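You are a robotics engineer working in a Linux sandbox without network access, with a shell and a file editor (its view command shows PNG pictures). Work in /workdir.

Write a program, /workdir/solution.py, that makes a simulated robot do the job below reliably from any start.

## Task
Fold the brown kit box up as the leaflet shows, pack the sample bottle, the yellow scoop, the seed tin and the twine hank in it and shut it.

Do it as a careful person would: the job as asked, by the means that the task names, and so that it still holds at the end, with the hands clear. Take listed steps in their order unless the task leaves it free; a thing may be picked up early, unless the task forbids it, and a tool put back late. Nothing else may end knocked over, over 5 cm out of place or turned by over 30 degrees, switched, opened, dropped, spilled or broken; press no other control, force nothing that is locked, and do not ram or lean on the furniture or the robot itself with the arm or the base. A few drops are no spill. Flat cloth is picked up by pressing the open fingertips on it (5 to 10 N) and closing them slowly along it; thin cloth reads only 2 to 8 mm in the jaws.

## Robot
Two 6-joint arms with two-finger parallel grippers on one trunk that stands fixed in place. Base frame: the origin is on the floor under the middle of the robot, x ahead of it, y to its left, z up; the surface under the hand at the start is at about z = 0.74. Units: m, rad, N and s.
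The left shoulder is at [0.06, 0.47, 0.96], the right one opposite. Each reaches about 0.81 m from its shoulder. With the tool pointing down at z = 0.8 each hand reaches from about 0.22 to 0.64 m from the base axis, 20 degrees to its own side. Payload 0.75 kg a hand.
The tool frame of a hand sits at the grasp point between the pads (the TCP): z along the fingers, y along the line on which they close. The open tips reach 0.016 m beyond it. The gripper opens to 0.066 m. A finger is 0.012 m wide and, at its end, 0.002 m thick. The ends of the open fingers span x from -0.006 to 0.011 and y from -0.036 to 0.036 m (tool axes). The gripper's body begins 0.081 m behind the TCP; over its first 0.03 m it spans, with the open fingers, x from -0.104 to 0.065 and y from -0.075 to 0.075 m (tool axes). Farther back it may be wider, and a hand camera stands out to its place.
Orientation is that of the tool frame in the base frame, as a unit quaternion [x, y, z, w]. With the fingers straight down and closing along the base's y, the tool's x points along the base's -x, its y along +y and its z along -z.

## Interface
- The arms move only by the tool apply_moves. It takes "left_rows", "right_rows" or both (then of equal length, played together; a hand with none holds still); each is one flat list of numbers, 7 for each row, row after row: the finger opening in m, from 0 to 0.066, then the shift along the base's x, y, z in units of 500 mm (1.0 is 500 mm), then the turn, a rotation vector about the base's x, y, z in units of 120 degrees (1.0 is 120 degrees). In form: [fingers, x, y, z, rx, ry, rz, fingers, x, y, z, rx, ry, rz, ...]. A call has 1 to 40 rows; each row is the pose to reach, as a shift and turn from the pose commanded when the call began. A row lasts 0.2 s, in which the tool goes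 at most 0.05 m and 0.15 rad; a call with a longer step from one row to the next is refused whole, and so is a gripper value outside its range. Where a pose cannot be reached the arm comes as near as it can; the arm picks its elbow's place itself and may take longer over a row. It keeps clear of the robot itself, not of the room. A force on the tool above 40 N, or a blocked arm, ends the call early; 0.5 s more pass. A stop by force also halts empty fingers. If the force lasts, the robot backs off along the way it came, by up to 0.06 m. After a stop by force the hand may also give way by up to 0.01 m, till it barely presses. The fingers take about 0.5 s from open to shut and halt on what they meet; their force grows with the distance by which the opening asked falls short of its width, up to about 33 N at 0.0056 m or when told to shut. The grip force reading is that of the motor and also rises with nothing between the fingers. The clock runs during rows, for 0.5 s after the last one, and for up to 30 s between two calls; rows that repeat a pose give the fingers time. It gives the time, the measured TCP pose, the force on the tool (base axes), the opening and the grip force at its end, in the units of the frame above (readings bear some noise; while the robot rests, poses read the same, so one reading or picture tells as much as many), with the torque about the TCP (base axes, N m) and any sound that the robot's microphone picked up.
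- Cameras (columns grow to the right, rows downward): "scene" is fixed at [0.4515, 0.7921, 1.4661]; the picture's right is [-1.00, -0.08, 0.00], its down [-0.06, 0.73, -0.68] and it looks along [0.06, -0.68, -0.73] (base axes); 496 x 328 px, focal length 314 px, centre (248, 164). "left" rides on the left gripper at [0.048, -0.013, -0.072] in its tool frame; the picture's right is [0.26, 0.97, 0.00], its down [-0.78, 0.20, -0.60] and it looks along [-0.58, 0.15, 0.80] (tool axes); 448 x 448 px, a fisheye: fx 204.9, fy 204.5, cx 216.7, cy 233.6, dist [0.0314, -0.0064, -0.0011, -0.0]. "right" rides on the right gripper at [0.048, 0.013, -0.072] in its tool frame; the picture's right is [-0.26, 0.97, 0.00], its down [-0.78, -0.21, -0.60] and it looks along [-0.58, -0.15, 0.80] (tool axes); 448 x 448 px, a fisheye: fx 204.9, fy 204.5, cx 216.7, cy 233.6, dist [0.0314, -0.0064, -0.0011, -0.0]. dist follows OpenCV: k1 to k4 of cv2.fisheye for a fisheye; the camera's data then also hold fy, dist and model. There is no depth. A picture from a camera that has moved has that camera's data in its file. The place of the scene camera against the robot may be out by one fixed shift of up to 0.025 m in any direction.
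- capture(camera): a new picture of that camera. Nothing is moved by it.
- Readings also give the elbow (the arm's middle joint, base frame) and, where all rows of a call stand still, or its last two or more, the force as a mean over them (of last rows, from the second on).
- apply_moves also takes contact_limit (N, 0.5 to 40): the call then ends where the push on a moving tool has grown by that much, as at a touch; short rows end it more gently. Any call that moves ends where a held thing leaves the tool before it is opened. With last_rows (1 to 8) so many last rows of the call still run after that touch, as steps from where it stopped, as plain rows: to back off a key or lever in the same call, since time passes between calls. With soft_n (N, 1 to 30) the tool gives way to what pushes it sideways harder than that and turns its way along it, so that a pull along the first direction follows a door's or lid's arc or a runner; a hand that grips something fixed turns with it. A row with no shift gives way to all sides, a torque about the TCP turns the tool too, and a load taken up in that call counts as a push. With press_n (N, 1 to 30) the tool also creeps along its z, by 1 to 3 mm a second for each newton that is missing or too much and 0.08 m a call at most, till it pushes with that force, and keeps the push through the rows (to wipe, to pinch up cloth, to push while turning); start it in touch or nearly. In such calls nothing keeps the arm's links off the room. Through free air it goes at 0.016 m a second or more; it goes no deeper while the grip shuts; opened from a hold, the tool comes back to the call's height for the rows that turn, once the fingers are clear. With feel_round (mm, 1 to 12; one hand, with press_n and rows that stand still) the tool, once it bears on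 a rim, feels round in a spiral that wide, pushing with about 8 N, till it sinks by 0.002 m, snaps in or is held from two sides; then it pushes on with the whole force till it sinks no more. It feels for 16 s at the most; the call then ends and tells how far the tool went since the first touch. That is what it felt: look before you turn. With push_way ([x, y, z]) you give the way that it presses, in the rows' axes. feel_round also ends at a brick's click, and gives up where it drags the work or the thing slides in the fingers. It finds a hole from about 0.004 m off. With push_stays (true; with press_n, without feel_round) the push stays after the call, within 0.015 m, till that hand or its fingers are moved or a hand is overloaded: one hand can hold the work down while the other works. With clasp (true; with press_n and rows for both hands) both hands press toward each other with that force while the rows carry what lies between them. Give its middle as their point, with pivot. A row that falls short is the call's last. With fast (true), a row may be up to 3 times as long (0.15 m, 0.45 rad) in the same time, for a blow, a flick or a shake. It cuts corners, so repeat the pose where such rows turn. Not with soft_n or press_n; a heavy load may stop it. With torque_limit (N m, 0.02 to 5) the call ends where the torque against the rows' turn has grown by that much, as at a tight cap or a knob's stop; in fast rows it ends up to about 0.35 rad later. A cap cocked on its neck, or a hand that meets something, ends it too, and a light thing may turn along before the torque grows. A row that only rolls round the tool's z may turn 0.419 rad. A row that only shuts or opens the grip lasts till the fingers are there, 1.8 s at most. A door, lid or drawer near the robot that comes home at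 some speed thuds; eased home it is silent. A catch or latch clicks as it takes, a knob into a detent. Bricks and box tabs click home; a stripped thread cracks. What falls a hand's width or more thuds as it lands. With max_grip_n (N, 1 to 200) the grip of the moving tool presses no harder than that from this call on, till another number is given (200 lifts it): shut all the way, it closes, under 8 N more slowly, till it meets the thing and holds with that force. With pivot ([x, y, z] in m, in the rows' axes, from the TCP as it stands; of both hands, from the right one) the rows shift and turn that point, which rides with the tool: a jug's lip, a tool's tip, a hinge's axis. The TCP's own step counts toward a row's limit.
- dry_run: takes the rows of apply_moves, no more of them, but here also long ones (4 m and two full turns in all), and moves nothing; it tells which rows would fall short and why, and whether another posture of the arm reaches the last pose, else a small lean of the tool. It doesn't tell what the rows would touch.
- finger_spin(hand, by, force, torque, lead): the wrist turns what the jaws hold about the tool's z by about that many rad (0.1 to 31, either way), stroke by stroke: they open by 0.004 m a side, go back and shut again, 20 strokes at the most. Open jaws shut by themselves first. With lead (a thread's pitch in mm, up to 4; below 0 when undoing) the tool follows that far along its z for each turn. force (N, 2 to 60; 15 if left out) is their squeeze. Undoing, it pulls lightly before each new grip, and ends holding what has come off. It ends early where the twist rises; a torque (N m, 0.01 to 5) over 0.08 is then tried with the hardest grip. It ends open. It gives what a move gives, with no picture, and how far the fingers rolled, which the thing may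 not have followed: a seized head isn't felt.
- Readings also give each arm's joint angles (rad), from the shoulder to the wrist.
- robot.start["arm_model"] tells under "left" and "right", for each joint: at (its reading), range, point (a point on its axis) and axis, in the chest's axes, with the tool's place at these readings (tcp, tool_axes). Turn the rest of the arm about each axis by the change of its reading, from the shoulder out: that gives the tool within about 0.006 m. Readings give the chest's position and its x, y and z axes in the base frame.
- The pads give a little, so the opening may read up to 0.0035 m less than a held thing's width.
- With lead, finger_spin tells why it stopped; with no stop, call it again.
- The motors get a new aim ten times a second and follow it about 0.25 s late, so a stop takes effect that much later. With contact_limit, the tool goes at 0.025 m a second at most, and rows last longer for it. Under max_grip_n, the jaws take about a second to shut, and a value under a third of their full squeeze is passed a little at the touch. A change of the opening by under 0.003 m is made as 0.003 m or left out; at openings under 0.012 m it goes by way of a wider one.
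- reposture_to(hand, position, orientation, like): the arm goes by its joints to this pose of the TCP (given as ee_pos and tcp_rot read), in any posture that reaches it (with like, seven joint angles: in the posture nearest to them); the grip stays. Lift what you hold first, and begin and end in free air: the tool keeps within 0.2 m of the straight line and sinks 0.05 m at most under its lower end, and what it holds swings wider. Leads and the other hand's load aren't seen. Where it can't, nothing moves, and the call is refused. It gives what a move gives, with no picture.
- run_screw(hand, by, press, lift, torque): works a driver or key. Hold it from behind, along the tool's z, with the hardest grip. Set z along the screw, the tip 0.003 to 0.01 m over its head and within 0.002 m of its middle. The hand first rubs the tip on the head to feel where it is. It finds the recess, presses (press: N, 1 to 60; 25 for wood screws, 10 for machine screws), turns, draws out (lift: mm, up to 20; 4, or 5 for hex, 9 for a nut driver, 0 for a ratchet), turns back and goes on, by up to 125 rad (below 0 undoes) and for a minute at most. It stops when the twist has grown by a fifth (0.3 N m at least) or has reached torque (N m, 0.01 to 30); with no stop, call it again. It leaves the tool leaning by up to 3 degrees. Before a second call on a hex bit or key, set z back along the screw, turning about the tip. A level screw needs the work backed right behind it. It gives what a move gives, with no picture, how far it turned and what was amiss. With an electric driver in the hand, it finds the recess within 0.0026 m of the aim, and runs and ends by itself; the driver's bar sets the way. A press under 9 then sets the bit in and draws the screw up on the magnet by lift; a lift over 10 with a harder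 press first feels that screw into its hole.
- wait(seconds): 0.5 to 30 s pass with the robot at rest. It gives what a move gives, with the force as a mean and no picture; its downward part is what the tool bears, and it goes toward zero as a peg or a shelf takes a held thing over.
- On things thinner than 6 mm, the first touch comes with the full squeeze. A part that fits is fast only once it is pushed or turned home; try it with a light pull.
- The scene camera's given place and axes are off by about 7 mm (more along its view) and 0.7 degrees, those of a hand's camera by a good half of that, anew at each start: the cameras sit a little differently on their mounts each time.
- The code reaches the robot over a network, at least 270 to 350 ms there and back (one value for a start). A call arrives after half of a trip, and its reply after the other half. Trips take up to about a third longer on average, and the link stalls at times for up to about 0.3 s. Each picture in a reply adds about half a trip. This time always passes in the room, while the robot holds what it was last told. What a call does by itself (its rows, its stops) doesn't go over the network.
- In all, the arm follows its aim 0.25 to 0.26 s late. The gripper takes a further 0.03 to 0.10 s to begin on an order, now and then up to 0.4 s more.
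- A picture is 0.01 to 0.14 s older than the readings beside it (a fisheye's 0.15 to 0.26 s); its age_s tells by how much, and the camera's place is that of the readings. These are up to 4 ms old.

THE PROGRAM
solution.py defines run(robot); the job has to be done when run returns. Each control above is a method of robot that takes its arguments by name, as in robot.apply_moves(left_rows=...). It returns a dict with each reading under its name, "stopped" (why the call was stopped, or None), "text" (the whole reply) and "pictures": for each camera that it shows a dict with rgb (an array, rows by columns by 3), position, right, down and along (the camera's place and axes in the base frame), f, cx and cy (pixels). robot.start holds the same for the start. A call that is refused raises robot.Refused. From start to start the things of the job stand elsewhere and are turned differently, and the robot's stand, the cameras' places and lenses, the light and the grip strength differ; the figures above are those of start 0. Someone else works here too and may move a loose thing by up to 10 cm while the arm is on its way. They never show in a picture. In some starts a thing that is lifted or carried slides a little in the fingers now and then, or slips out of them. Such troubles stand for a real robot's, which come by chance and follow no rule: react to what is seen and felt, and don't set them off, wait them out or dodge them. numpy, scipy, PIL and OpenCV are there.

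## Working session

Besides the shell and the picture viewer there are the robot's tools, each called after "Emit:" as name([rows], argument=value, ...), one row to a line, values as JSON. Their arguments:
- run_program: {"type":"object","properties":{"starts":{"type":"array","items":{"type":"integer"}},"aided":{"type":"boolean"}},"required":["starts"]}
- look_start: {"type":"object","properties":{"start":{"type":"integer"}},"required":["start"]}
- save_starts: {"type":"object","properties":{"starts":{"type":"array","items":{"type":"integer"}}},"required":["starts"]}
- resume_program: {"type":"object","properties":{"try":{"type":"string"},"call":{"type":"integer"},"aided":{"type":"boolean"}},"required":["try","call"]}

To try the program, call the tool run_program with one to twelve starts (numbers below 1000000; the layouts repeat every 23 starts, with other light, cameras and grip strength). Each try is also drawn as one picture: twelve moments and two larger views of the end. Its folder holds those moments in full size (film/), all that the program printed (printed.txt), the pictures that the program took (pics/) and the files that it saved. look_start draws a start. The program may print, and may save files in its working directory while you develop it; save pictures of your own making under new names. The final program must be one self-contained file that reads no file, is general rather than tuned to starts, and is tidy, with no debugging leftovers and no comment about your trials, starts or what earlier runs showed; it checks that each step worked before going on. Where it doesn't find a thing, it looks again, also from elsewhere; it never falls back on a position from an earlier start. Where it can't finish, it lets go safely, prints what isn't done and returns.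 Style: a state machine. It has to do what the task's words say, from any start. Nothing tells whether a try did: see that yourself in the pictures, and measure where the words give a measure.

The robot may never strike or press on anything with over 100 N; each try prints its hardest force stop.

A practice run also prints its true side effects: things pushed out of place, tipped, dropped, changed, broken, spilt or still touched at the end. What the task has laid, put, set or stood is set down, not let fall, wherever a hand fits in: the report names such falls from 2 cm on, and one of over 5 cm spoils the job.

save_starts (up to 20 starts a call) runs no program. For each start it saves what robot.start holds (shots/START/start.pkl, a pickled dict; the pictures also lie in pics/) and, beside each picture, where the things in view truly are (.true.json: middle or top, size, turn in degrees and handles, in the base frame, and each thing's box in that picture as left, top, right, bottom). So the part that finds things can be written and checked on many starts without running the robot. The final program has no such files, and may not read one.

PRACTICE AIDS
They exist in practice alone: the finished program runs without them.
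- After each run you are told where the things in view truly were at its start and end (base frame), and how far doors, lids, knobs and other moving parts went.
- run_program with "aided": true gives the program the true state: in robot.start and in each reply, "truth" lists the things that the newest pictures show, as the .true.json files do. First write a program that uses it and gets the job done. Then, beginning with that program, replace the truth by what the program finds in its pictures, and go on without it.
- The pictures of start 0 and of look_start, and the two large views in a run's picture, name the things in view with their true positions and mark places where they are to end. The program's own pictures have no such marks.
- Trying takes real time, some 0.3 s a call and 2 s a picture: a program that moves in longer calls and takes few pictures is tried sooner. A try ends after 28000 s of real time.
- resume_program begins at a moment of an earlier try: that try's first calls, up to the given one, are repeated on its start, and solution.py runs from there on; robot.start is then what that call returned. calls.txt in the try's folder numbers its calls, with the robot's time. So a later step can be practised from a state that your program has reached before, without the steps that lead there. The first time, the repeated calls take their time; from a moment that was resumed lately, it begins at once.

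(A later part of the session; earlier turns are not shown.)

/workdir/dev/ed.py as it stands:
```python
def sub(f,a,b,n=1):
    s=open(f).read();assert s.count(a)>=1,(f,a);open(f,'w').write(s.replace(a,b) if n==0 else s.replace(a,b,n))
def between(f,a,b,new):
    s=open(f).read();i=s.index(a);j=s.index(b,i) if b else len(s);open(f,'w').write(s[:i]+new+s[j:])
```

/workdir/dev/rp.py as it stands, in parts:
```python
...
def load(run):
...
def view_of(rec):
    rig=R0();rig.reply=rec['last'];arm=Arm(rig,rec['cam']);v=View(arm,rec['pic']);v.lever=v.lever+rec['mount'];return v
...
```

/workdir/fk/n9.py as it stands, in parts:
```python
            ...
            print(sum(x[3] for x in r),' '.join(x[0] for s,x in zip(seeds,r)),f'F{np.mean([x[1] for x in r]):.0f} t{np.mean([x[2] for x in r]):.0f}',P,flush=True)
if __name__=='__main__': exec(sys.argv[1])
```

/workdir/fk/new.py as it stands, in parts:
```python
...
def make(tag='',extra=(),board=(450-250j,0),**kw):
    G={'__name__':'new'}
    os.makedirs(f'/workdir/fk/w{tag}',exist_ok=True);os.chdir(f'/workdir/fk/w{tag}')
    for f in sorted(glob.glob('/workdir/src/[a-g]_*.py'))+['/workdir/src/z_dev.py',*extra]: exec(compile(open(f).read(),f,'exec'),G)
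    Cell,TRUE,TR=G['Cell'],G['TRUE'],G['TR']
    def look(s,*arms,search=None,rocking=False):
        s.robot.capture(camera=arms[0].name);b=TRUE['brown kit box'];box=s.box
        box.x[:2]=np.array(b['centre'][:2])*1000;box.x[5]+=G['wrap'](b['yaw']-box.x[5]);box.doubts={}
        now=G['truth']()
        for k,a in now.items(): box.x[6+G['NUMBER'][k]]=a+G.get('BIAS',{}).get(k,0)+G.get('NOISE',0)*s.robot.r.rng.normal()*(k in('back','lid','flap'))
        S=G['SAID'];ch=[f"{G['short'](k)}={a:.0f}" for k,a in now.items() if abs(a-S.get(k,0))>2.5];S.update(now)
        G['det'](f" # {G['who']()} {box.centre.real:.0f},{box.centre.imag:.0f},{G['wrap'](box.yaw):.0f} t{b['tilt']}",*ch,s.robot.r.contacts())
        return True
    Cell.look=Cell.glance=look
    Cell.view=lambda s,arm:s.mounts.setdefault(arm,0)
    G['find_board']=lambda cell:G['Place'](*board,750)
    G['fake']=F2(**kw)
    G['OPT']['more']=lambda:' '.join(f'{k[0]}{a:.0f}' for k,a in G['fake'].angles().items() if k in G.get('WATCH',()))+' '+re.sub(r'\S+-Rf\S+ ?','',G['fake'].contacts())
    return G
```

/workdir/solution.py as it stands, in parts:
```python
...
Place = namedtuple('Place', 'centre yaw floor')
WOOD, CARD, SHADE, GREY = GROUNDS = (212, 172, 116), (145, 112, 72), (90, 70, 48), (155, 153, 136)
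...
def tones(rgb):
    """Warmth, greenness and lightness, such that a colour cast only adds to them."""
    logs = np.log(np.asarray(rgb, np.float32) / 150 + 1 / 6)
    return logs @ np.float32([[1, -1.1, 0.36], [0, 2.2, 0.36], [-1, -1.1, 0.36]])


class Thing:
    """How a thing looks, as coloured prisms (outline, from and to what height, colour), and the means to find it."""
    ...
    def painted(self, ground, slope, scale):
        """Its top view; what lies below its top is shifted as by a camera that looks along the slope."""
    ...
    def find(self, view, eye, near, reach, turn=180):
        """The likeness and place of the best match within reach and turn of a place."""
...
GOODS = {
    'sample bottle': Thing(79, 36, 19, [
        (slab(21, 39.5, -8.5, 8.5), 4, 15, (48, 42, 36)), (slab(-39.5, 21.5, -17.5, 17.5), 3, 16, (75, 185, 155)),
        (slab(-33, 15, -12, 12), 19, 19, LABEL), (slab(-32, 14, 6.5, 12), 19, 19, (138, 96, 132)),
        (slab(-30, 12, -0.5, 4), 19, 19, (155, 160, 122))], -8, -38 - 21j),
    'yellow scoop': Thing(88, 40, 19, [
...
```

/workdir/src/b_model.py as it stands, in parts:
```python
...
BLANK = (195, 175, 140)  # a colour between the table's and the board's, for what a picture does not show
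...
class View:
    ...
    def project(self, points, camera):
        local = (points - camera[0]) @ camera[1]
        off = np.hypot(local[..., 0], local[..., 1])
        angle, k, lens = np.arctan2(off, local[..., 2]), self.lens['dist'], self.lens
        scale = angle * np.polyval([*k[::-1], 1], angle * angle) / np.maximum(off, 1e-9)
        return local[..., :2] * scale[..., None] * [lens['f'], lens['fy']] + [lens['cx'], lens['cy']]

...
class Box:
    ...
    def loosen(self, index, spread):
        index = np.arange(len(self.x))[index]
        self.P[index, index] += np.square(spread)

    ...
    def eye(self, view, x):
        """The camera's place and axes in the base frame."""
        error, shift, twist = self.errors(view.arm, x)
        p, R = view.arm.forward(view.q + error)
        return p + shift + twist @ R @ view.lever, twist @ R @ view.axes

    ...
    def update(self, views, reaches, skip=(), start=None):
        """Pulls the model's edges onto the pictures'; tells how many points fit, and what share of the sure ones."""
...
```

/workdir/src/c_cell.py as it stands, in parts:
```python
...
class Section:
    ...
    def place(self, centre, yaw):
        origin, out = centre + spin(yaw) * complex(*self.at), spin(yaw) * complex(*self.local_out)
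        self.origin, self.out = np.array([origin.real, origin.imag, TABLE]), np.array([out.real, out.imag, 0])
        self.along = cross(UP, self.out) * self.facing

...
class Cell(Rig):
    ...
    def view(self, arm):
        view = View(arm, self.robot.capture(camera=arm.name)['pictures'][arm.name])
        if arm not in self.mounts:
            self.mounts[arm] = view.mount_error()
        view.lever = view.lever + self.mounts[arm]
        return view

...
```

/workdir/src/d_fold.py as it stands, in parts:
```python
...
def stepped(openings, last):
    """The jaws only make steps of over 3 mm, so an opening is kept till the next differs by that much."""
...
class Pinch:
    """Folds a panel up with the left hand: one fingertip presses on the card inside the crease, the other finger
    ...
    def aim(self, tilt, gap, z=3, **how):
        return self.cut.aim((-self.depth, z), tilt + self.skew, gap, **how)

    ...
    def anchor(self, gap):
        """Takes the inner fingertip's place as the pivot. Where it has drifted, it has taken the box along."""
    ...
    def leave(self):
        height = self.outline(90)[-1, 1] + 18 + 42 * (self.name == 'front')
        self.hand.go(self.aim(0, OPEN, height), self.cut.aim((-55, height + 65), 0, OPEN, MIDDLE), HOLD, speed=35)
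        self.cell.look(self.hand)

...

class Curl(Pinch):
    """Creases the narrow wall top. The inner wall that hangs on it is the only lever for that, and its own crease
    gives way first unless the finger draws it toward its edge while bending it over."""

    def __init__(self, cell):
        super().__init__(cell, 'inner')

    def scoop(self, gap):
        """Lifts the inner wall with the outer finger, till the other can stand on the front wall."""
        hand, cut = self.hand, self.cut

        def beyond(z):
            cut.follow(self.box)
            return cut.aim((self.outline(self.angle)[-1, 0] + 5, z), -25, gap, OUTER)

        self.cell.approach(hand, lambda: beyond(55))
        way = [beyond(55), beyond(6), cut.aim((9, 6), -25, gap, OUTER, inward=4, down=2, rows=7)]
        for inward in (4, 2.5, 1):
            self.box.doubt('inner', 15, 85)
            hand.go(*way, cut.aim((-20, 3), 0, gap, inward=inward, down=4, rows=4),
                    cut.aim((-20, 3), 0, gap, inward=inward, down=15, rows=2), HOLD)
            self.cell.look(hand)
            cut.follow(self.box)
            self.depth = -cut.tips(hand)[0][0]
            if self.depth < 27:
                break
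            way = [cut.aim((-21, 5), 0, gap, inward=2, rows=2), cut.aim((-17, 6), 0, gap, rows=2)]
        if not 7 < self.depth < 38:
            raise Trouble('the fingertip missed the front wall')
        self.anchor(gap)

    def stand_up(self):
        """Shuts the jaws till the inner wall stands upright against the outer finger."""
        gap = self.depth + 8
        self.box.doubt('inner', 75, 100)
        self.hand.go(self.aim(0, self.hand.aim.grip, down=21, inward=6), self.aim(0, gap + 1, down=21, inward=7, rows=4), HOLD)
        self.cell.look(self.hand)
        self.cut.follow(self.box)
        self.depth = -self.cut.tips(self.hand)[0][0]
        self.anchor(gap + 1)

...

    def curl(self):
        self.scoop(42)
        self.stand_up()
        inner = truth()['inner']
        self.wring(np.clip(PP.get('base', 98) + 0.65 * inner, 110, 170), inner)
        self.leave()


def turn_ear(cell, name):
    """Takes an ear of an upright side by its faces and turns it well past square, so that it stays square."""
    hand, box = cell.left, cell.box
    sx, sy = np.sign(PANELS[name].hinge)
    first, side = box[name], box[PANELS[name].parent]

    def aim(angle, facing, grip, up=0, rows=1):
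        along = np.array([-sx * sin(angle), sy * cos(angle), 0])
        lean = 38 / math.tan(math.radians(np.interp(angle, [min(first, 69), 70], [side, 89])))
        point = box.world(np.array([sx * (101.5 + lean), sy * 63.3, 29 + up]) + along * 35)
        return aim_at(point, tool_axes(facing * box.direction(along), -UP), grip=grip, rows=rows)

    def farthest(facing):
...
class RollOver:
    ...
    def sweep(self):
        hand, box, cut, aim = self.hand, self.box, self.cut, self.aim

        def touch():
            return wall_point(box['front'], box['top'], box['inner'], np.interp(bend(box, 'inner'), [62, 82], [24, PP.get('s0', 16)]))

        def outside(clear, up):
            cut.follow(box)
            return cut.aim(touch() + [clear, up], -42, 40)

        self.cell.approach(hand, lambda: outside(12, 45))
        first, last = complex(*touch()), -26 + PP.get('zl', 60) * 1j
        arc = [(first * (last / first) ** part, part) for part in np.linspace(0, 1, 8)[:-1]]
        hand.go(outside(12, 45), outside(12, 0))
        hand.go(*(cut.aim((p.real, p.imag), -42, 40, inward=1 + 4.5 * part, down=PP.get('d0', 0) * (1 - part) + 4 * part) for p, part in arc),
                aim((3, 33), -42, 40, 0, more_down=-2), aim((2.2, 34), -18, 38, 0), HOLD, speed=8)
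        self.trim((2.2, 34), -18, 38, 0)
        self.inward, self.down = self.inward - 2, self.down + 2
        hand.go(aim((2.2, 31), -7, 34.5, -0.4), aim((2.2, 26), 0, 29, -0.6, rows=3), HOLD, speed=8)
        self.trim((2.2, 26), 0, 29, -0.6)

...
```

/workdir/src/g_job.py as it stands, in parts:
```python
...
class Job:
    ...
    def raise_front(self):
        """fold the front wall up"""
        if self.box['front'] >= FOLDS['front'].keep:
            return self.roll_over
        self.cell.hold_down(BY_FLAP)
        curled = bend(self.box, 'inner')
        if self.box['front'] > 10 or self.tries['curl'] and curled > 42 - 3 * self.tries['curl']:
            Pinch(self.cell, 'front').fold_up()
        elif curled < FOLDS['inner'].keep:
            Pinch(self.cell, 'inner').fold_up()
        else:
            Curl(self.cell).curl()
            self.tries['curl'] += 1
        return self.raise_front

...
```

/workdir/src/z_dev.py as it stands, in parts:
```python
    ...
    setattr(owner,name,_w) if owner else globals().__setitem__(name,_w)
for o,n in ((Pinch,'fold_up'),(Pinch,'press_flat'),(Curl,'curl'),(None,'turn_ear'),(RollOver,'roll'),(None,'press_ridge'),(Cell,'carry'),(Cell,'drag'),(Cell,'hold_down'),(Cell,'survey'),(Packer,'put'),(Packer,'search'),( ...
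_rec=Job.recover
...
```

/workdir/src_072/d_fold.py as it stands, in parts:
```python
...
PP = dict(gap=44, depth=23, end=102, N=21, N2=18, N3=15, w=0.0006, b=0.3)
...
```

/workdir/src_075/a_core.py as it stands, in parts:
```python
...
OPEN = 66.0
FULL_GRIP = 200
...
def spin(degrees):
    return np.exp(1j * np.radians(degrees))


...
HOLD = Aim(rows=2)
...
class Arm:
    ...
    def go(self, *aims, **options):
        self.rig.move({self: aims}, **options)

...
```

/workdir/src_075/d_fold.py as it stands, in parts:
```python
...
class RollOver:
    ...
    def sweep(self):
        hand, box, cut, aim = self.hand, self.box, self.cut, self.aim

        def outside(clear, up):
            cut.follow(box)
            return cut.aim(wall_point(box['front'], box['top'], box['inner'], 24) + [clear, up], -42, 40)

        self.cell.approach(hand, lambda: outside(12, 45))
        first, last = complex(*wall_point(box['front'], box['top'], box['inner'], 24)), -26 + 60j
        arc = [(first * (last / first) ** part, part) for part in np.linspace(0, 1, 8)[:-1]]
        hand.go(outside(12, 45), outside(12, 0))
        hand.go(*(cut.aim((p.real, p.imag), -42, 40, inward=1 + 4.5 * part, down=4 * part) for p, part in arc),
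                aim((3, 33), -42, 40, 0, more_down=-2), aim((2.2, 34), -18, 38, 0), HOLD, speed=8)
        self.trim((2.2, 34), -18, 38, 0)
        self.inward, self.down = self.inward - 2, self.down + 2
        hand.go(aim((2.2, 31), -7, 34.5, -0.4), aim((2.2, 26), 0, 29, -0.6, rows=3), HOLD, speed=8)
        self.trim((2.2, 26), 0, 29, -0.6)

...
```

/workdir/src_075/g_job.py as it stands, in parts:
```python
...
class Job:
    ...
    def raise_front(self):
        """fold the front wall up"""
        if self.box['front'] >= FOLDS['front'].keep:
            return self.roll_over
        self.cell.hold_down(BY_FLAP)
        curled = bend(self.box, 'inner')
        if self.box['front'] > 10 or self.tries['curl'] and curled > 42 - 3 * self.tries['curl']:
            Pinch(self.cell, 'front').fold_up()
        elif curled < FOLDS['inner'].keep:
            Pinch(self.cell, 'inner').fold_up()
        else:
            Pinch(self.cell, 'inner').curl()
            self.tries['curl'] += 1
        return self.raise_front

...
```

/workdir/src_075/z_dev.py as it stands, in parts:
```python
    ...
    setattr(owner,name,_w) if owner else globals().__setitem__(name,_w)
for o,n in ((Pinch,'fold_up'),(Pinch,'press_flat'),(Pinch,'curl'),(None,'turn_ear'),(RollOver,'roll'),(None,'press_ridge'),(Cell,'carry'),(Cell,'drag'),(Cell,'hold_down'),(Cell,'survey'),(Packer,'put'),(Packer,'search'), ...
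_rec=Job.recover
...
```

```bash
cd /workdir && cp src/d_fold.py fk/d_fold_wring.py && python - <<'EOF'
import sys;sys.path.insert(0,'dev')
from ed import *
f='src/d_fold.py'
between(f,'\nclass Curl(Pinch):','    def scoop(self, gap):','')
between(f,'    def stand_up(self','def turn_ear','''    def curl(self):
        """Creases the narrow wall top rather than the inner wall that hangs on it: the jaws squeeze that wall close to
        its crease, and the hand rolls, which draws it upward while bending it over."""
        hand = self.hand
        self.scoop(42)
        tilts, gaps = np.linspace([0, self.depth + 6], [35, 0.8 * self.depth + 1.5], 10).T
        self.rows = [self.Row(90 + tilt, tilt, gap) for tilt, gap in zip(tilts, gaps)]
        self.box.doubts['inner'] = [{'top': 0.75 * whole, 'inner': 0.25 * whole} for whole in np.arange(25, 110, 3.5)]
        self.box.loosen([0, 1, 5], [4, 4, 2])
        hand.go(self.aim(0, 42, down=21, inward=6), self.aim(0, gaps[0] + 3, down=21, inward=7, rows=4), HOLD)
        self.anchor(gaps[0] + 3)
        hand.go(*(self.aim(tilt, gap, grip=grip, down=22, inward=13)
                  for tilt, gap, grip in zip(tilts, gaps, stepped(gaps[::-1] - 6, 99)[::-1])), HOLD, grip_n=25)
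        self.anchor(gaps[-1])
        hand.go(*(self.aim(tilt, gap + 3, down=12, inward=3) for _, tilt, gap in self.rows[:0:-2]),
                self.aim(0, min(OPEN, self.depth + 40), down=6, rows=5), self.aim(0, OPEN, 8, rows=2), grip_n=FULL_GRIP)
        self.leave()


''')
sub('src/g_job.py',"Curl(self.cell).curl()","Pinch(self.cell, 'inner').curl()")
sub('src/z_dev.py',"(Curl,'curl')","(Pinch,'curl')")
sub(f,"PP.get('s0', 16)","16");sub(f,"-26 + PP.get('zl', 60) * 1j","-26 + 60j");sub(f,"PP.get('d0', 0) * (1 - part) + 4 * part","4 * part")
sub('src/g_job.py',"curled > 42 - 3 * self.tries['curl']","curled > 62 - 8 * self.tries['curl']")
EOF
cd fk; python n10.py "study([{}],range(6))"; cd ..; cat src/f_goods.py
```

```text
2 0.8:T24I-0>T68I0>F42T67I0>ok 1.0:T23I0>T65I0>F44T64I0>ok 1.15:T-0I22>T35I37>F44T35I36>F48T36I63>F48T36I63>F48T36I64>F48T36I64 1.25:T-0I24>T35I40>F40T35I39>F47T33I67>F48T33I67>F48T33I67>F48T33I67 1.35:T-0I24>T35I41>F42T35I40>F48T33I68>F48T34I70>F48T34I70>F48T34I70 1.45:T-0I24>T25I41>F41T25I40>F48T25I74>F48T24I74>F48T24I74>F48T24I74 F33 t151 {}


# ------------------------------------------------------------------------------------------------ the goods
Place = namedtuple('Place', 'centre yaw floor')
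WOOD, CARD, SHADE, GREY = GROUNDS = (212, 172, 116), (145, 112, 72), (90, 70, 48), (155, 153, 136)
LABEL = 228, 226, 188


def slab(x0, x1, y0, y1):
    return np.array([x0 + 1j * y0, x1 + 1j * y0, x1 + 1j * y1, x0 + 1j * y1])


def oval(x, y, rx, ry):
    return np.array([x + rx * cos(a) + 1j * (y + ry * sin(a)) for a in range(0, 360, 15)])


def tones(rgb):
    """Warmth, greenness and lightness, such that a colour cast only adds to them."""
    logs = np.log(np.asarray(rgb, np.float32) / 150 + 1 / 6)
    return logs @ np.float32([[1, -1.1, 0.36], [0, 2.2, 0.36], [-1, -1.1, 0.36]])


class Thing:
    """How a thing looks, as coloured prisms (outline, from and to what height, colour), and the means to find it."""

    def __init__(self, length, width, height, parts, grip=0, slot=None, sure=0.57):
        self.length, self.width, self.height, self.parts = length, width, height, parts
        self.grip, self.slot = grip, slot  # where along it the jaws take it, and its place in the box
        self.sure = sure  # the likeness that nothing else has to it

    def painted(self, ground, slope, scale):
        """Its top view; what lies below its top is shifted as by a camera that looks along the slope."""
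        half = np.round((np.array([self.length, self.width]) * 0.58 + 4) * scale).astype(int)
        picture = np.full((6 * half[1] + 3, 6 * half[0] + 3, 3), ground, np.uint8)
        for outline, low, high, colour in self.parts:
            for z, shade in [(z, 0.8) for z in np.arange(low, high, 3)] + [(high, 1)]:
                points = (outline + slope * (z - self.height)) * scale * 3 + complex(*(3 * half + 1))
                cv2.fillConvexPoly(picture, np.int32(np.c_[points.real, points.imag] * 16),
                                   [c * shade for c in colour], shift=4)
        return picture

    def match(self, view, eye, place, reach, scale):
        """Lays the painting over the picture as it would look from above; gives the best likeness and its place."""
        z, turn = place.floor + self.height, spin(place.yaw)
        slope = (place.centre - complex(*eye[0][:2])) / turn / max(eye[0][2] - z, 40) * (reach < 60)
        paintings = [self.painted(ground, slope, scale) for ground in (GROUNDS if self.height else [GREY])]
        shape, rim = np.uint8((paintings[-1] != GREY).any(2)), np.ones((round(self.length * scale / 2.4) | 1,) * 2)
        weight = np.float32(cv2.dilate(shape, rim) - cv2.erode(shape, rim) * (self.height == 0))[1::3, 1::3]
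        (h, w), room, weight = weight.shape, int(reach * scale), weight / weight.sum()
        x, y = (np.arange(-(n // 2) - room, n // 2 + room + 1) / scale for n in (w, h))
        flat = place.centre + turn * (x + 1j * y[:, None])
        pixels = view.project(np.dstack([flat.real, flat.imag, np.full(flat.shape, z)]), eye).astype(np.float32)
        plan = cv2.remap(view.without_fingers, pixels[..., 0], pixels[..., 1], cv2.INTER_LINEAR, borderValue=BLANK)
        unseen, plan = np.float32((plan == BLANK).all(2)), cv2.GaussianBlur(tones(plan), (0, 0), 0.8)
        unseen, mean, square = (cv2.filter2D(image, -1, weight)[h // 2:-(h // 2), w // 2:-(w // 2)]
                                for image in (unseen, plan, plan ** 2))
        spread, weight, likeness = (square - mean ** 2).sum(2), weight[..., None], -1
        for painting in paintings:
            painting = cv2.GaussianBlur(tones(painting), (0, 0), 3)[1::3, 1::3]
            tone = (painting * weight).sum((0, 1))
            painting, cast = painting - tone, (mean - tone) ** 2 @ [0.2, 0.4, 0]
            likeness = np.maximum(likeness, 2 * cv2.matchTemplate(plan, painting * weight, cv2.TM_CCORR)
                                  / (spread + (painting ** 2 * weight).sum() + cast))
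        likeness *= (1.12 - 1.5 * unseen * (self.height > 0)).clip(0, 1)
        i, j = np.unravel_index(likeness.argmax(), likeness.shape)
        return likeness[i, j], place._replace(centre=flat[i + h // 2, j + w // 2])

    def find(self, view, eye, near, reach, turn=180):
        """The likeness and place of the best match within reach and turn of a place."""
        scale, found = 34 / self.length, []
        rough = sorted((self.match(view, eye, near._replace(yaw=near.yaw + t), reach, scale)
                        for t in np.arange(-turn, turn + 1, 12)), key=lambda match: -match[0])
        starts = [rough[0][1]] + [place for _, place in rough if abs(place.centre - rough[0][1].centre) > 25
                                  or abs(wrap(place.yaw - rough[0][1].yaw)) > 30][:2]
        for place in starts:
            for step in (8, 4, 2, 1):
                likeness, place = max((self.match(view, eye, place._replace(yaw=place.yaw + t), self.length / 9, scale * 3)
                                       for t in (-step, 0, step)), key=lambda match: match[0])
            found.append((likeness, place))
        return max(found, key=lambda match: match[0])


BOARD = Thing(250, 190, 0, [(slab(-125, 125, -95, 95), 0, 0, WOOD), (slab(-125, 125, 87, 95), 0, 0, (190, 138, 86))])
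GOODS = {
    'sample bottle': Thing(79, 36, 19, [
        (slab(21, 39.5, -8.5, 8.5), 4, 15, (48, 42, 36)), (slab(-39.5, 21.5, -17.5, 17.5), 3, 16, (75, 185, 155)),
        (slab(-33, 15, -12, 12), 19, 19, LABEL), (slab(-32, 14, 6.5, 12), 19, 19, (138, 96, 132)),
        (slab(-30, 12, -0.5, 4), 19, 19, (155, 160, 122))], -8, -38 - 21j),
    'yellow scoop': Thing(88, 40, 19, [
        (oval(-24, 0, 16, 16), 0, 10, (210, 170, 40)), (oval(-24, 0, 20, 20), 16, 19, (232, 200, 72)),
        (slab(-6, 44, -6, 6), 17, 19, (228, 196, 70)), (oval(-24, 0, 17, 17), 19, 19, (165, 122, 12)),
        (oval(-24, 0, 10, 10), 8, 8, (175, 140, 58))], -24, 39 + 29j),
    'seed tin': Thing(60, 44, 18, [
        (slab(-29.5, 29.5, -21.5, 21.5), 0, 18, (85, 130, 58)), (slab(-26, 26, -18, 18), 18, 18, LABEL),
        (oval(-14.5, 1.5, 8.5, 11), 18, 18, (115, 160, 80)), (slab(-3, 23, -3, 3), 18, 18, (138, 152, 104)),
        (slab(2, 18, 6, 12), 18, 18, (155, 168, 120))], 0, -47 + 31j),
    'twine hank': Thing(62, 35, 18, [
        (slab(-31, 31, -15, 15), 9, 9, (222, 204, 174)), (slab(-22, 22, -17, 17), 5, 17, (165, 124, 68))], 0, 47 - 21j, 0.7)}


def find_board(cell):
    for arm, centre in ((cell.left, 430), (cell.right, 450 - 200j), (cell.right, 500 - 50j), (cell.right, 400 - 320j)):
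        cell.overlook(arm, centre)
        view = cell.view(arm)
        likeness, place = BOARD.find(view, cell.box.eye(view, cell.box.x), Place(450 - 160j, 0, TABLE + 10), 250)
        if arm is cell.right:
            cell.park(arm)
        if likeness > 0.5:
            return place
    raise Trouble('the goods board is not to be found')


class Grasp(namedtuple('Grasp', 'lean facing skew')):
    """Jaws across a good: the hand leans along it for reach, and may stand askew where it only moves it nearer."""

    def aim(self, good, place, up=0, grip=None, rows=1):
        R = about_z(math.radians(place.yaw + self.facing + self.skew)) @ about_y(math.radians(self.lean)) @ DOWNWARD
        at = place.centre + spin(place.yaw) * good.grip
        return aim_at(np.array([at.real, at.imag, place.floor + 10 + up]), R, TIPS - 6 * UP, grip, rows)

    def strain(self, arm, good, place):
        """How awkward this grasp is for an arm; endless where it is out of reach."""
        path = [self.aim(good, place, 70), self.aim(good, place)]
        if arm.margin(path) < 0.07:
            return math.inf
        return abs(self.lean) + 1.5 * abs(self.skew) + 8 * abs(arm.joints_for(path[1])[5]) + 1.5 * abs(self.lean > 15)


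STRAIGHT = [Grasp(lean, facing, 0) for lean in range(-25, 26, 5) for facing in (0, 180)]
ASKEW = [Grasp(lean, facing, skew) for lean in range(-45, 31, 5) for facing in (0, 180) for skew in range(-30, 31, 10)]


class Packer:
    """The left hand puts the goods in the box. What it cannot take squarely is first set down where it can."""
    CARRY = 60  # how high above the table a good is carried

    def __init__(self, cell):
        self.cell, self.box = cell, cell.box
        self.places, self.packed, self.vain_searches = {}, set(), 0

    def in_box(self, points):
        return (points - self.box.centre) / spin(self.box.yaw)

    def floor_at(self, centre):
        local = self.in_box(centre)
        if abs(local.real) < 100 and abs(local.imag) < 66:
            return TABLE + THICK
        return TABLE + 10 * (self.cell.off_board(centre) < 0)

    def spot(self, view, name, near, reach, turn=180):
        """Notes where a good shows in a picture, and tells whether it does."""
        eye = self.box.eye(view, self.box.x)
        likeness, place = GOODS[name].find(view, eye, near, reach, turn)
        if self.floor_at(place.centre) != place.floor:
            likeness, place = GOODS[name].find(view, eye, place._replace(floor=self.floor_at(place.centre)), 20, 12)
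        shows = likeness > (max(0.54, GOODS[name].sure - 0.04 * self.vain_searches) if turn == 180 else 0.48)
        if shows:
            self.places[name] = place
        return shows

    def search(self):
        """Looks from above, from one place after another, for the goods whose place is not known."""
        cell, board = self.cell, self.cell.board.centre
        for arm, centre in ((cell.right, board), (cell.right, board + 40 + 70j), (cell.left, self.box.centre),
                            (cell.left, 430 + 30j), (cell.right, board - 40 - 70j), (cell.left, self.box.centre + 90j)):
            missing = [name for name in GOODS if name not in self.places]
            if not missing:
                return
            cell.take_over(arm)
            cell.overlook(arm, centre)
            view = cell.view(arm)
            for name in missing:
                self.spot(view, name, Place(centre, 0, self.floor_at(centre)), 190)
        if len(self.places) < len(GOODS):
            self.vain_searches += 1
            raise Trouble('a good is not to be found')

    def slots(self, name):
        centre = self.box.centre + spin(self.box.yaw) * GOODS[name].slot
        return [Place(centre, self.box.yaw + flip, TABLE + THICK) for flip in (0, 180)]

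    def straight_grasp(self, name, place):
        """The left hand's best grasp for taking a good from a place into its slot, and its strain."""
        left, good = self.cell.left, GOODS[name]
        strains = [grasp.strain(left, good, place) for grasp in STRAIGHT]
        return min(((strain + min(grasp.strain(left, good, slot) for slot in self.slots(name)) / 2, grasp)
                    for strain, grasp in zip(strains, STRAIGHT) if strain < math.inf), default=(math.inf, None))

    def plan(self, name):
        """The strain, the arm and the grasp for a good's next move, and whether that ends in the box."""
        cell, place = self.cell, self.places[name]
        strain, grasp = self.straight_grasp(name, place)
        if grasp and strain < math.inf:
            return strain - 100 * (strain < 60), cell.left, grasp, True
        return min(((grasp.strain(arm, GOODS[name], place) + 30, arm, grasp, False)
                    for arm in (cell.right, cell.left) for grasp in ASKEW), key=lambda plan: plan[0])

    def relay_place(self, name, arm, grasp):
        """A free place, wholly on the board or off it, that suits both this grasp and the left hand's next one."""
        cell, good = self.cell, GOODS[name]
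        x, y, yaws = (a.ravel() for a in np.meshgrid(np.arange(345, 540, 15), np.arange(-120, 130, 15), np.arange(0, 360, 20)))
        centres = x + 1j * y
        corners = centres[:, None] + spin(yaws)[:, None] * slab(-good.length / 2, good.length / 2, -32, 32)
        off, local = cell.off_board(corners), self.in_box(corners)
        free = ((off.min(1) > 12) | (off.max(1) < -10)) & (np.maximum(abs(local.real) - 135, -100 - local.imag).min(1) > 0)
        for other, place in self.places.items():
            local = (np.c_[corners, centres] - place.centre) / spin(place.yaw)
            free &= (other == name) | (np.maximum(abs(local.real) - GOODS[other].length / 2, abs(local.imag) - 22).min(1) > 12)
        far = np.maximum(abs(centres - complex(*cell.left.shoulder[:2])), abs(centres - complex(*arm.shoulder[:2])) - 2 * abs(grasp.lean))
        best = math.inf, None
        for k in np.flatnonzero(free)[np.argsort(far[free], kind='stable')][:400]:
            place = Place(centres[k], yaws[k], self.floor_at(centres[k]))
            strain = grasp.strain(arm, good, place) + abs(wrap(yaws[k] - self.places[name].yaw)) / 12 + far[k] / 10
            if strain < best[0]:
                best = min(best, (strain + self.straight_grasp(name, place)[0], place), key=lambda choice: choice[0])
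        return best[1]

    def next_good(self):
        """The good that is easiest to move, of those that have somewhere to go."""
        plans = {name: self.plan(name) for name in GOODS if name not in self.packed}
        for name in sorted(plans, key=lambda name: plans[name][0]):
            _, arm, grasp, final = plans[name]
            if final or self.relay_place(name, arm, grasp):
                return name
        for name in plans:
            del self.places[name]
        raise Trouble('no good can be moved')

    def holds(self, arm, name):
        if not -9 < arm.gap - GOODS[name].width < 10:
            self.places.pop(name, None)
            raise Trouble(f'the {name} is not in the jaws')

    def hover(self, name):
        """Brings a hand over a good and looks whether it still lies there."""
        for _ in range(4):
            strain, arm, grasp, final = self.plan(name)
            if strain == math.inf:
                break
            self.cell.take_over(arm)
            near = self.places.pop(name)
            arm.travel(grasp.aim(GOODS[name], near, 65, OPEN), self.cell.clear_height(arm))
            view = self.cell.view(arm)
            if not (self.spot(view, name, near, 35, 12) or self.spot(view, name, near, 130)):
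                break
            place = self.places[name]
            if abs(place.centre - near.centre) < 16 and abs(wrap(place.yaw - near.yaw)) < 15 and \
                    grasp.strain(arm, GOODS[name], place) < math.inf:
                return arm, grasp, final
        self.places.pop(name, None)
        raise Trouble(f'the {name} is not where a hand can take it')

    def pick(self, name, arm, grasp):
        good, place = GOODS[name], self.places[name]
        opening = good.width + (9 if place.floor == TABLE + THICK else 22 + abs(grasp.skew))
        arm.go(grasp.aim(good, place, 45, opening), grasp.aim(good, place, 12), grasp.aim(good, place, rows=3), HOLD, speed=16)
        arm.go(Aim(grip=0), HOLD, grip_n=10)
        self.holds(arm, name)
        arm.go(grasp.aim(good, place, TABLE + self.CARRY - place.floor), speed=15)
        self.holds(arm, name)

    def slid(self, name, arm, grasp, place):
        """How far along the jaws a held good lies from where it should, with the hand over this place."""
        good, view = GOODS[name], self.cell.view(arm)
        shift = arm.pose()[0] - grasp.aim(good, place).p
        held = Place(place.centre + complex(*shift[:2]), place.yaw, place.floor + shift[2])
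        likeness, seen = good.find(view, self.box.eye(view, self.box.x), held, 16, 0)
        along = ((seen.centre - held.centre) / spin(place.yaw)).real
        return along if likeness > good.sure and abs(along) > 7 else 0

    def put(self, name, arm, grasp, place):
        """Sets the held good down; the place is asked for anew once the hand is over it."""
        good = GOODS[name]
        arm.travel(grasp.aim(good, place(), TABLE + self.CARRY - place().floor), 0)
        self.holds(arm, name)
        if place().floor == TABLE + THICK:
            self.cell.look(arm)
        along = self.slid(name, arm, grasp, place())
        aimed = place()._replace(centre=place().centre - spin(place().yaw) * along)
        arm.go(grasp.aim(good, aimed, 50), grasp.aim(good, aimed, 24), speed=14)
        arm.go(grasp.aim(good, aimed, 6, rows=3), grasp.aim(good, aimed, -2.5, rows=3), HOLD)
        self.holds(arm, name)
        self.places[name] = place()
        arm.go(grasp.aim(good, aimed, -1, arm.gap + 7, 3), HOLD, grasp.aim(good, aimed, 22, rows=3),
               grasp.aim(good, aimed, 50), grasp.aim(good, aimed, 75, OPEN), HOLD, speed=18, grip_n=FULL_GRIP)

    def check(self, view, names):
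        """Counts as packed those of these goods that show inside the box, clear of where the lid's flaps go."""
        for name in names:
            self.packed.discard(name)
            near, good = self.places.pop(name), GOODS[name]
            if self.spot(view, name, near, 30, 12):
                place = self.places[name]
                corners = self.in_box(place.centre + spin(place.yaw) * np.concatenate([part[0] for part in good.parts]))
                if abs(corners.real).max() < 95 and -56 < corners.imag.min() and corners.imag.max() < 68:
                    self.packed.add(name)

    def all_in(self):
        """A last look at all the goods together."""
        left = self.cell.left
        left.travel(left.aim._replace(p=self.box.world((0, 0, 110)), grip=OPEN), 0)
        self.cell.look(left)
        self.check(self.cell.view(left), list(GOODS))
        return len(self.packed) == len(GOODS)

    def move_one(self):
        self.search()
        name = self.next_good()
        arm, grasp, final = self.hover(name)
        if final:
            flip = np.argmin([grasp.strain(arm, GOODS[name], slot) for slot in self.slots(name)])
            self.pick(name, arm, grasp)
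            self.put(name, arm, grasp, lambda: self.slots(name)[flip])
            self.cell.look(arm)
            self.check(self.cell.view(arm), [name])
        elif relay := self.relay_place(name, arm, grasp):
            self.pick(name, arm, grasp)
            self.put(name, arm, grasp, lambda: relay)
```

```bash
cd /workdir && cat dev/t_hank.py; grep -h "e hank" runs/075_start56/det.txt | head -40 | cut -c1-110; cat runs/075_start56/out.txt | tail -32 | cut -c1-150
```

```text
# rectified top views of a good at its true place
from rp import *
import os
name=sys.argv[1];good=GOODS[name];ims=[];DB=[]
for run in sorted(glob.glob('/workdir/runs/07[245]_start*')):
    for i,rec in enumerate(load(os.path.basename(run))):
        for f in rec.get('finds',[]):
            if f[0] in GOODS and f[3] in(30,35,190) and f[0] in rec['fresh']: DB.append((run[-2:],i,{k:rec[k] for k in('last','cam','pic','mount')},f,rec['T'][f[0]]))
pickle.dump(DB,open('/tmp/gd.pkl','wb'))
seen=set()
for run,i,rec,f,t in DB:
    if f[0]==name and ((run,f[3]) not in seen or (run,i) in(('56',103),)):
        seen.add((run,f[3]));v=view_of(rec);c=complex(*t['centre'][:2])*1000
        if abs(f[6][0]-c)<16: c=f[6][0]
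        x,y=np.arange(-48,48,0.8),np.arange(-32,32,0.8);flat=c+spin(t['yaw'])*(x+1j*y[:,None]);px=v.project(np.dstack([flat.real,flat.imag,np.full(flat.shape,t['centre'][2]*1000+9)]),f[1]).astype(np.float32)
        im=cv2.remap(v.rgb,px[...,0],px[...,1],1)[...,::-1].copy();cv2.putText(im,f'{run} {f[3]} {f[5]:.2f}',(1,9),0,0.35,(255,0,0));ims.append(im)
ims=ims[-32:];ims+=[ims[0]*0]*(-len(ims)%8);cv2.imwrite('/workdir/v/a.png',np.vstack([np.hstack(ims[i:i+8]) for i in range(0,len(ims),8)]))
 #83 spot e hank 0.71 462,-4,-181,750 r190 d5,4,-180 z759 t0
 #102 spot e hank 0.50 468,-5,-178,750 r35 d11,3,-177 z759 t0
 #103 spot e hank 0.56 424,28,-160,750 r35 d-33,36,-159 z759 t0
 #104 spot e hank 0.43 421,35,-169,750 r35 d-36,43,-168 z759 t0
 #104 spot e hank 0.45 372,167,-115,750 r130 d-85,175,-114 z759 t0
 #104 spot e hank 0.47 391,169,-125,743 r20 d-66,177,-124 z759 t0
RECOVER the twine hank is not where a hand can take it
 #106 spot e hank 0.69 461,-4,-1,750 r190 d4,4,0 z759 t0
 #107 spot e hank 0.70 461,-4,-2,750 r190 d4,4,-1 z759 t0
 #108 spot e hank 0.43 460,223,15,743 r190 d3,231,16 z759 t0
 #108 spot e hank 0.44 465,230,25,740 r20 d8,238,26 z759 t0
 #109 spot e hank 0.75 466,-6,-178,750 r190 d9,2,-177 z759 t0
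 #110 spot e hank 0.57 420,28,-162,750 r35 d-37,36,-161 z759 t0
 #111 spot e hank 0.52 404,65,-173,750 r35 d-53,73,-172 z759 t0
 #112 spot e hank 0.48 400,66,-172,750 r35 d-57,74,-171 z759 t0
RECOVER the twine hank is not in the jaws
 #114 spot e hank 0.69 461,-4,0,750 r190 d4,4,1 z759 t0
 #115 spot e hank 0.71 462,-4,-2,750 r190 d5,4,-1 z759 t0
 #116 spot e hank 0.52 468,-4,0,750 r35 d11,4,1 z759 t0
 #117 spot e hank 0.68 466,-6,2,750 r35 d9,2,3 z759 t0
 #118 spot e hank 0.56 422,28,19,750 r35 d-35,36,20 z759 t0
 #119 spot e hank 0.44 418,36,9,750 r35 d-39,44,10 z759 t0
 #119 spot e hank 0.50 397,164,105,750 r130 d-60,172,106 z759 t0
 #119 spot e hank 0.52 399,171,105,743 r20 d-58,179,106 z759 t0
RECOVER the twine hank is not where a hand can take it
 #121 spot e hank 0.71 461,-4,0,750 r190 d4,4,1 z759 t0
 #122 spot e hank 0.60 411,35,-1,750 r35 d-46,43,0 z759 t0
 #123 spot e hank 0.57 403,63,6,750 r35 d-54,71,7 z759 t0
 #124 spot e hank 0.50 398,67,5,750 r35 d-59,75,6 z759 t0
RECOVER the twine hank is not in the jaws
 #126 spot e hank 0.72 461,-4,0,750 r190 d4,4,1 z759 t0
 #127 spot e hank 0.61 411,35,-2,750 r35 d-46,43,-1 z759 t0
 #128 spot e hank 0.57 402,65,6,750 r35 d-55,73,7 z759 t0
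 #129 spot e hank 0.48 398,67,1,750 r35 d-59,75,2 z759 t0
 #129 spot e hank 0.55 287,179,80,750 r130 d-170,187,81 z759 t0
 #129 spot e hank 0.57 283,185,81,743 r20 d-174,193,82 z759 t0
RECOVER the twine hank is not where a hand can take it
 #131 spot e hank 0.72 461,-3,-180,750 r190 d4,5,-179 z759 t0
 #132 spot e hank 0.60 411,35,-182,750 r35 d-46,43,179 z759 t0
 #133 spot e hank 0.56 401,64,-176,750 r35 d-56,72,-175 z759 t0
press_ridge  c227 t468+10 
turn_ear right back ear c232 t478+28 rbe=87 
turn_ear left back ear c240 t506+25 lbe=86 
carry  c250 t537+15 
fold_up right wing psi86 r487 c255 t552+51 rw=92 
carry  c279 t603+12 
fold_up left wing psi88 r476 c284 t614+50 lw=88 
carry  c308 t664+14 
fold_up flap psi86 r345 c319 t691+45 flap=43 
raise_back  c342 t737+20 L=10(-8) 
put yellow scoop l(0,0,0) c366 t809+12 B=33(+6) ttle:28,-144,19,6 coop:35,29,12,-2  tin:27,-229,19,6 hank:137,-218,19,6
put sample bottle l(0,0,0) c379 t833+12 ttle:-34,-19,12,-1 coop:35,29,12,-2  tin:27,-229,19,6 hank:137,-218,19,6
put seed tin l(0,0,0) c392 t859+13 ttle:-31,-28,12,2 coop:35,28,12,-2  tin:-46,29,12,1 hank:143,-221,19,7
RECOVER the twine hank is not where a hand can take it
survey  c413 t907+4 
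RECOVER the twine hank is not in the jaws
survey  c442 t988+3 
RECOVER the twine hank is not where a hand can take it
survey  c466 t1052+4 
RECOVER the twine hank is not in the jaws
survey  c483 t1094+3 
RECOVER the twine hank is not where a hand can take it
survey  c498 t1129+3 
RECOVER the twine hank is not where a hand can take it
survey  c515 t1166+3 
put twine hank l(25,180,0) c531 t1208+17 ttle:-32,-27,12,2 coop:35,28,12,-1  tin:-46,28,12,1 hank:42,-18,12,0
push_over  c549 t1244+18 T=87 I=92 L=60(+4) 
land  c556 t1262+4 B=31(+60) L=64 flap=50 
back_up  c558 t1266+11 B=91 L=64 rbe=90(-5) lbe=90(-5) flap=50 
tuck  c563 t1278+22 B=86(+4) L=84(-4) flap=95(+16) 
press  c576 t1300+15 B=87(+8) L=95(-12) flap=85(+11) 
end t1327 F=89 T=87 I=92 B=87 L=95 rs=90 rfe=90 rbe=89 ls=90 lfe=90 lbe=89 lw=88 rw=91 flap=85 ttle:-32,-26,12,2 coop:36,30,12,-1  tin:-46,31,12,0 han
```

```bash
cd /workdir/dev && cat > t_h2.py <<'EOF'
from rp import *
L=load('075_start56');ims=[]
for i in (102,103,122): ims.append(L[i]['pic']['rgb'][...,::-1])
L=load('075_start59');r=[r for r in L if any(f[0]=='twine hank' and f[3]==35 for f in r.get('finds',[]))][0];ims.append(r['pic']['rgb'][...,::-1])
ims=[cv2.resize(im[:300,40:400],None,fx=1.8,fy=1.8,interpolation=cv2.INTER_CUBIC) for im in ims]
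cv2.imwrite('/workdir/v/a.png',np.vstack([np.hstack(ims[:2]),np.hstack(ims[2:])]))
EOF
python t_h2.py
```

```text
(no output)
```

View /workdir/v/a.png

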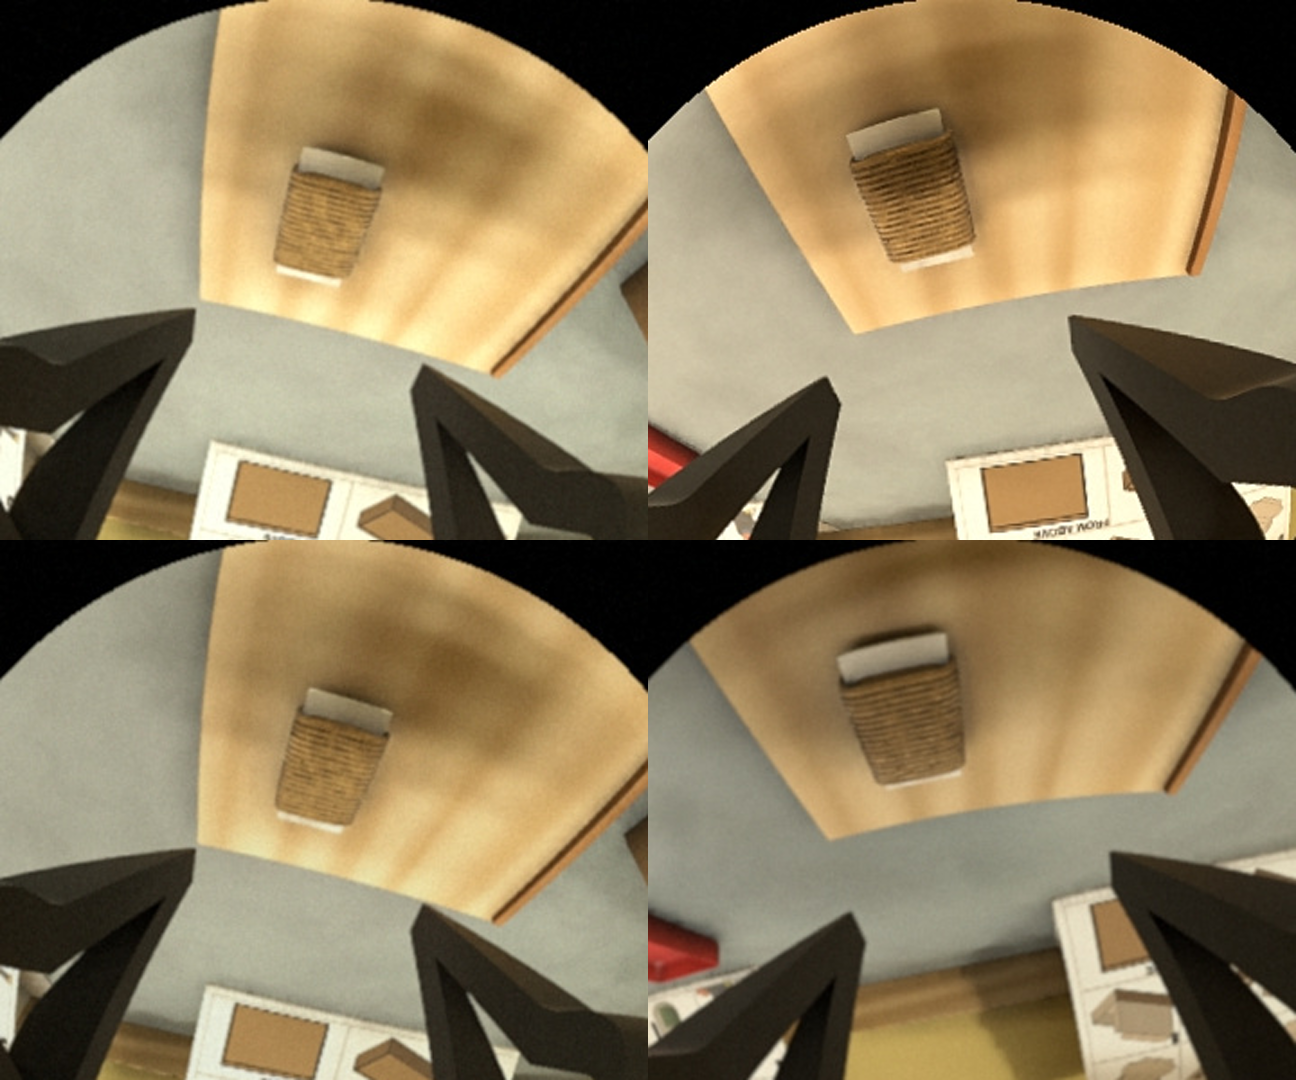

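```bash
cd /workdir/dev && cat > t_h3.py <<'EOF'
from rp import *
from multiprocessing import Pool
cv2.setNumThreads(1)
DB=pickle.load(open('/tmp/gd.pkl','rb'));Q={}
def match(self, view, eye, place, reach, scale):
    z, turn = place.floor + self.height, spin(place.yaw)
    slope = (place.centre - complex(*eye[0][:2])) / turn / max(eye[0][2] - z, 40) * (reach < 60)
    paintings = [self.painted(ground, slope, scale) for ground in (GROUNDS if self.height else [GREY])]
    shape, rim = np.uint8((paintings[-1] != GREY).any(2)), np.ones((round(self.length * scale / 2.4) | 1,) * 2)
    weight = np.float32(cv2.dilate(shape, rim) - cv2.erode(shape, rim) * (self.height == 0))[1::3, 1::3]
    (h, w), room, weight = weight.shape, int(reach * scale), weight / weight.sum()
    x, y = (np.arange(-(n // 2) - room, n // 2 + room + 1) / scale for n in (w, h))
    flat = place.centre + turn * (x + 1j * y[:, None])
    pixels = view.project(np.dstack([flat.real, flat.imag, np.full(flat.shape, z)]), eye).astype(np.float32)
    plan = cv2.remap(view.without_fingers, pixels[..., 0], pixels[..., 1], cv2.INTER_LINEAR, borderValue=BLANK)
    unseen, plan = np.float32((plan == BLANK).all(2)), cv2.GaussianBlur(tones(plan), (0, 0), 0.8)
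    K=np.float32(Q.get('k',[0,0,0]));W=np.float32(Q.get('w',[1,1,1]))
    def hp(im): return (im-K*cv2.GaussianBlur(im,(0,0),Q.get('s',8)*scale,borderType=cv2.BORDER_REPLICATE))*W
    raw,plan=plan,hp(plan)
    unseen, colour, mean, square = (cv2.filter2D(image, -1, weight)[h // 2:-(h // 2), w // 2:-(w // 2)] for image in (unseen, raw, plan, plan ** 2))
    spread, weight, likeness = (square - mean ** 2).sum(2), weight[..., None], -1
    for painting in paintings:
        painting = cv2.GaussianBlur(tones(painting), (0, 0), 3)[1::3, 1::3]
        cast=(colour-(painting*weight).sum((0,1)))**2@Q.get('cast',[0.2,0.4,0])
        painting=hp(painting);painting = painting-(painting * weight).sum((0, 1))
        likeness = np.maximum(likeness, 2 * cv2.matchTemplate(plan, painting * weight, cv2.TM_CCORR) / (spread + (painting ** 2 * weight).sum() + cast))
    likeness *= (1.12 - 1.5 * unseen * (self.height > 0)).clip(0, 1)
    if Q.get('ban') is not None: likeness[abs(flat[h//2:-(h//2),w//2:-(w//2)]-Q['ban'])<24]=0
    i, j = np.unravel_index(likeness.argmax(), likeness.shape)
    return likeness[i, j], place._replace(centre=flat[i + h // 2, j + w // 2])
Thing.match=match
def one(a):
    P,k=a;run,i,rec,f,t=DB[k];Q.clear();Q.update(P);v=view_of(rec);good=GOODS[f[0]]
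    if 'parts' in P and f[0]=='twine hank': good.parts=P['parts']
    c=complex(*t['centre'][:2])*1000;near=Place(*f[2]);floor=min((740,743,750),key=lambda z:abs(t['centre'][2]*1000-9.3-z))
    l,p=good.find(v,f[1],Place(c,t['yaw'],floor),10,0)
    Q['ban']=p.centre;l2,p2=good.find(v,f[1],near,*((190,180) if f[3]==190 else (130,180) if k%2 else (35,12)))
    return f[3],l,l2,run,i,floor,f[3]==190 or k%2
def study(name,sets,every=1):
    K=[k for k,d in enumerate(DB) if d[3][0]==name and abs(complex(*d[4]['centre'][:2])*1000-d[3][2][0])<(150 if d[3][3]==190 else 45) and not d[4].get('tilt')][::every]
    with Pool(2) as pool:
        for P in sets:
            R=pool.map(one,[(P,k) for k in K]);out=[]
            for tag,S in (('far',[r for r in R if r[0]==190]),('near',[r for r in R if r[0]==35]),('box',[r for r in R if r[0]==30])):
                q=lambda v,p:'/'.join(f'{x*100:.0f}' for x in np.percentile(v or [0],p))
                out.append(f"{tag}{len(S)} T{q([r[1] for r in S],[0,10,50])} W{q([r[2] for r in S if r[6]],[50,90,100])} N{q([r[2] for r in S if not r[6]],[100])} bad{sum(r[1]<r[2]+.05 for r in S)}")
            print(' | '.join(out),{k:v for k,v in P.items() if k!='parts'},flush=True)
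    return R
if __name__=='__main__': exec(sys.argv[1])
EOF
time python t_h3.py "study('twine hank',[{},dict(k=[0,0,1]),dict(k=[1,1,1],cast=[.07,.14,0]),dict(k=[.7,.7,1],cast=[.1,.2,0]),dict(k=[.8,.8,1],s=5,cast=[.07,.14,0]),dict(k=[.8,.8,1],s=5,cast=[.07,.14,0],w=[1,1,.6])])"
```

```text
far45 T15/57/69 W49/63/72 N0 bad7 | near45 T46/48/72 W58/61/67 N61 bad11 | box35 T60/65/70 W47/55/55 N47 bad0 {}
far45 T16/57/64 W49/54/64 N0 bad5 | near45 T45/51/70 W49/68/68 N49 bad7 | box35 T63/66/70 W48/55/58 N40 bad0 {'k': [0, 0, 1]}
far45 T10/53/56 W46/54/59 N0 bad12 | near45 T36/40/57 W43/61/63 N42 bad6 | box35 T53/58/63 W53/58/60 N28 bad1 {'k': [1, 1, 1], 'cast': [0.07, 0.14, 0]}
Still running in the background as job /tmp/bash_jobs.1000/b5ff98cfbac6 (pid 11210).
```

```bash
kill -- -$(cat /tmp/bash_jobs.1000/b5ff98cfbac6/pid); cat /tmp/bash_jobs.1000/b5ff98cfbac6/stdout | tail -n +4; cd /workdir/dev && cat > t_h4.py <<'EOF'
from t_h3 import *
def crop(v,eye,p,l,tag):
    x,y=np.arange(-48,48,0.8),np.arange(-32,32,0.8);flat=p.centre+spin(p.yaw)*(x+1j*y[:,None]);px=v.project(np.dstack([flat.real,flat.imag,np.full(flat.shape,p.floor+18)]),eye).astype(np.float32)
    im=cv2.remap(v.without_fingers,px[...,0],px[...,1],1)[...,::-1].copy();cv2.putText(im,f'{tag} {l:.2f}',(1,9),0,0.35,(255,0,0));return im
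def two(k):
    run,i,rec,f,t=DB[k];Q.clear();v=view_of(rec);good=GOODS[f[0]]
    c=complex(*t['centre'][:2])*1000;near=Place(*f[2]);floor=min((740,743,750),key=lambda z:abs(t['centre'][2]*1000-9.3-z))
    l,p=good.find(v,f[1],Place(c,t['yaw'],floor),10,0)
    Q['ban']=p.centre;F=[good.find(v,f[1],near,*a) for a in ([(190,180)] if f[3]==190 else [(130,180),(35,12)])]
    return k,[(l,p)]+F,[crop(v,f[1],p,l,f'{run} {f[3]}') for l,p in [(l,p)]+F]
K=[k for k,d in enumerate(DB) if d[3][0]=='twine hank' and abs(complex(*d[4]['centre'][:2])*1000-d[3][2][0])<(150 if d[3][3]==190 else 45) and not d[4].get('tilt')]
with Pool(2) as pool: R=pool.map(two,K)
pickle.dump([(k,[(l,tuple(p)) for l,p in c]) for k,c,_ in R],open('/tmp/hc.pkl','wb'))
T=sorted([(r[1][0][0],r[2][0]) for r in R],key=lambda a:a[0]);F=sorted([(c[0],im) for r in R for c,im in zip(r[1][1:],r[2][1:])],key=lambda a:-a[0])
ims=[a[1] for a in T[:20]+T[30::10][:10]+F[:60:2]]
cv2.imwrite('/workdir/v/a.png',np.vstack([np.hstack(ims[i:i+10]) for i in range(0,60,10)]))
EOF
time python t_h4.py
```

```text
far45 T12/54/58 W48/55/56 N0 bad9 | near45 T39/43/61 W42/63/65 N43 bad7 | box35 T55/60/65 W53/57/60 N36 bad1 {'k': [0.7, 0.7, 1], 'cast': [0.1, 0.2, 0]}
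real	3m6.456s
user	5m58.400s
sys	0m3.219s
```

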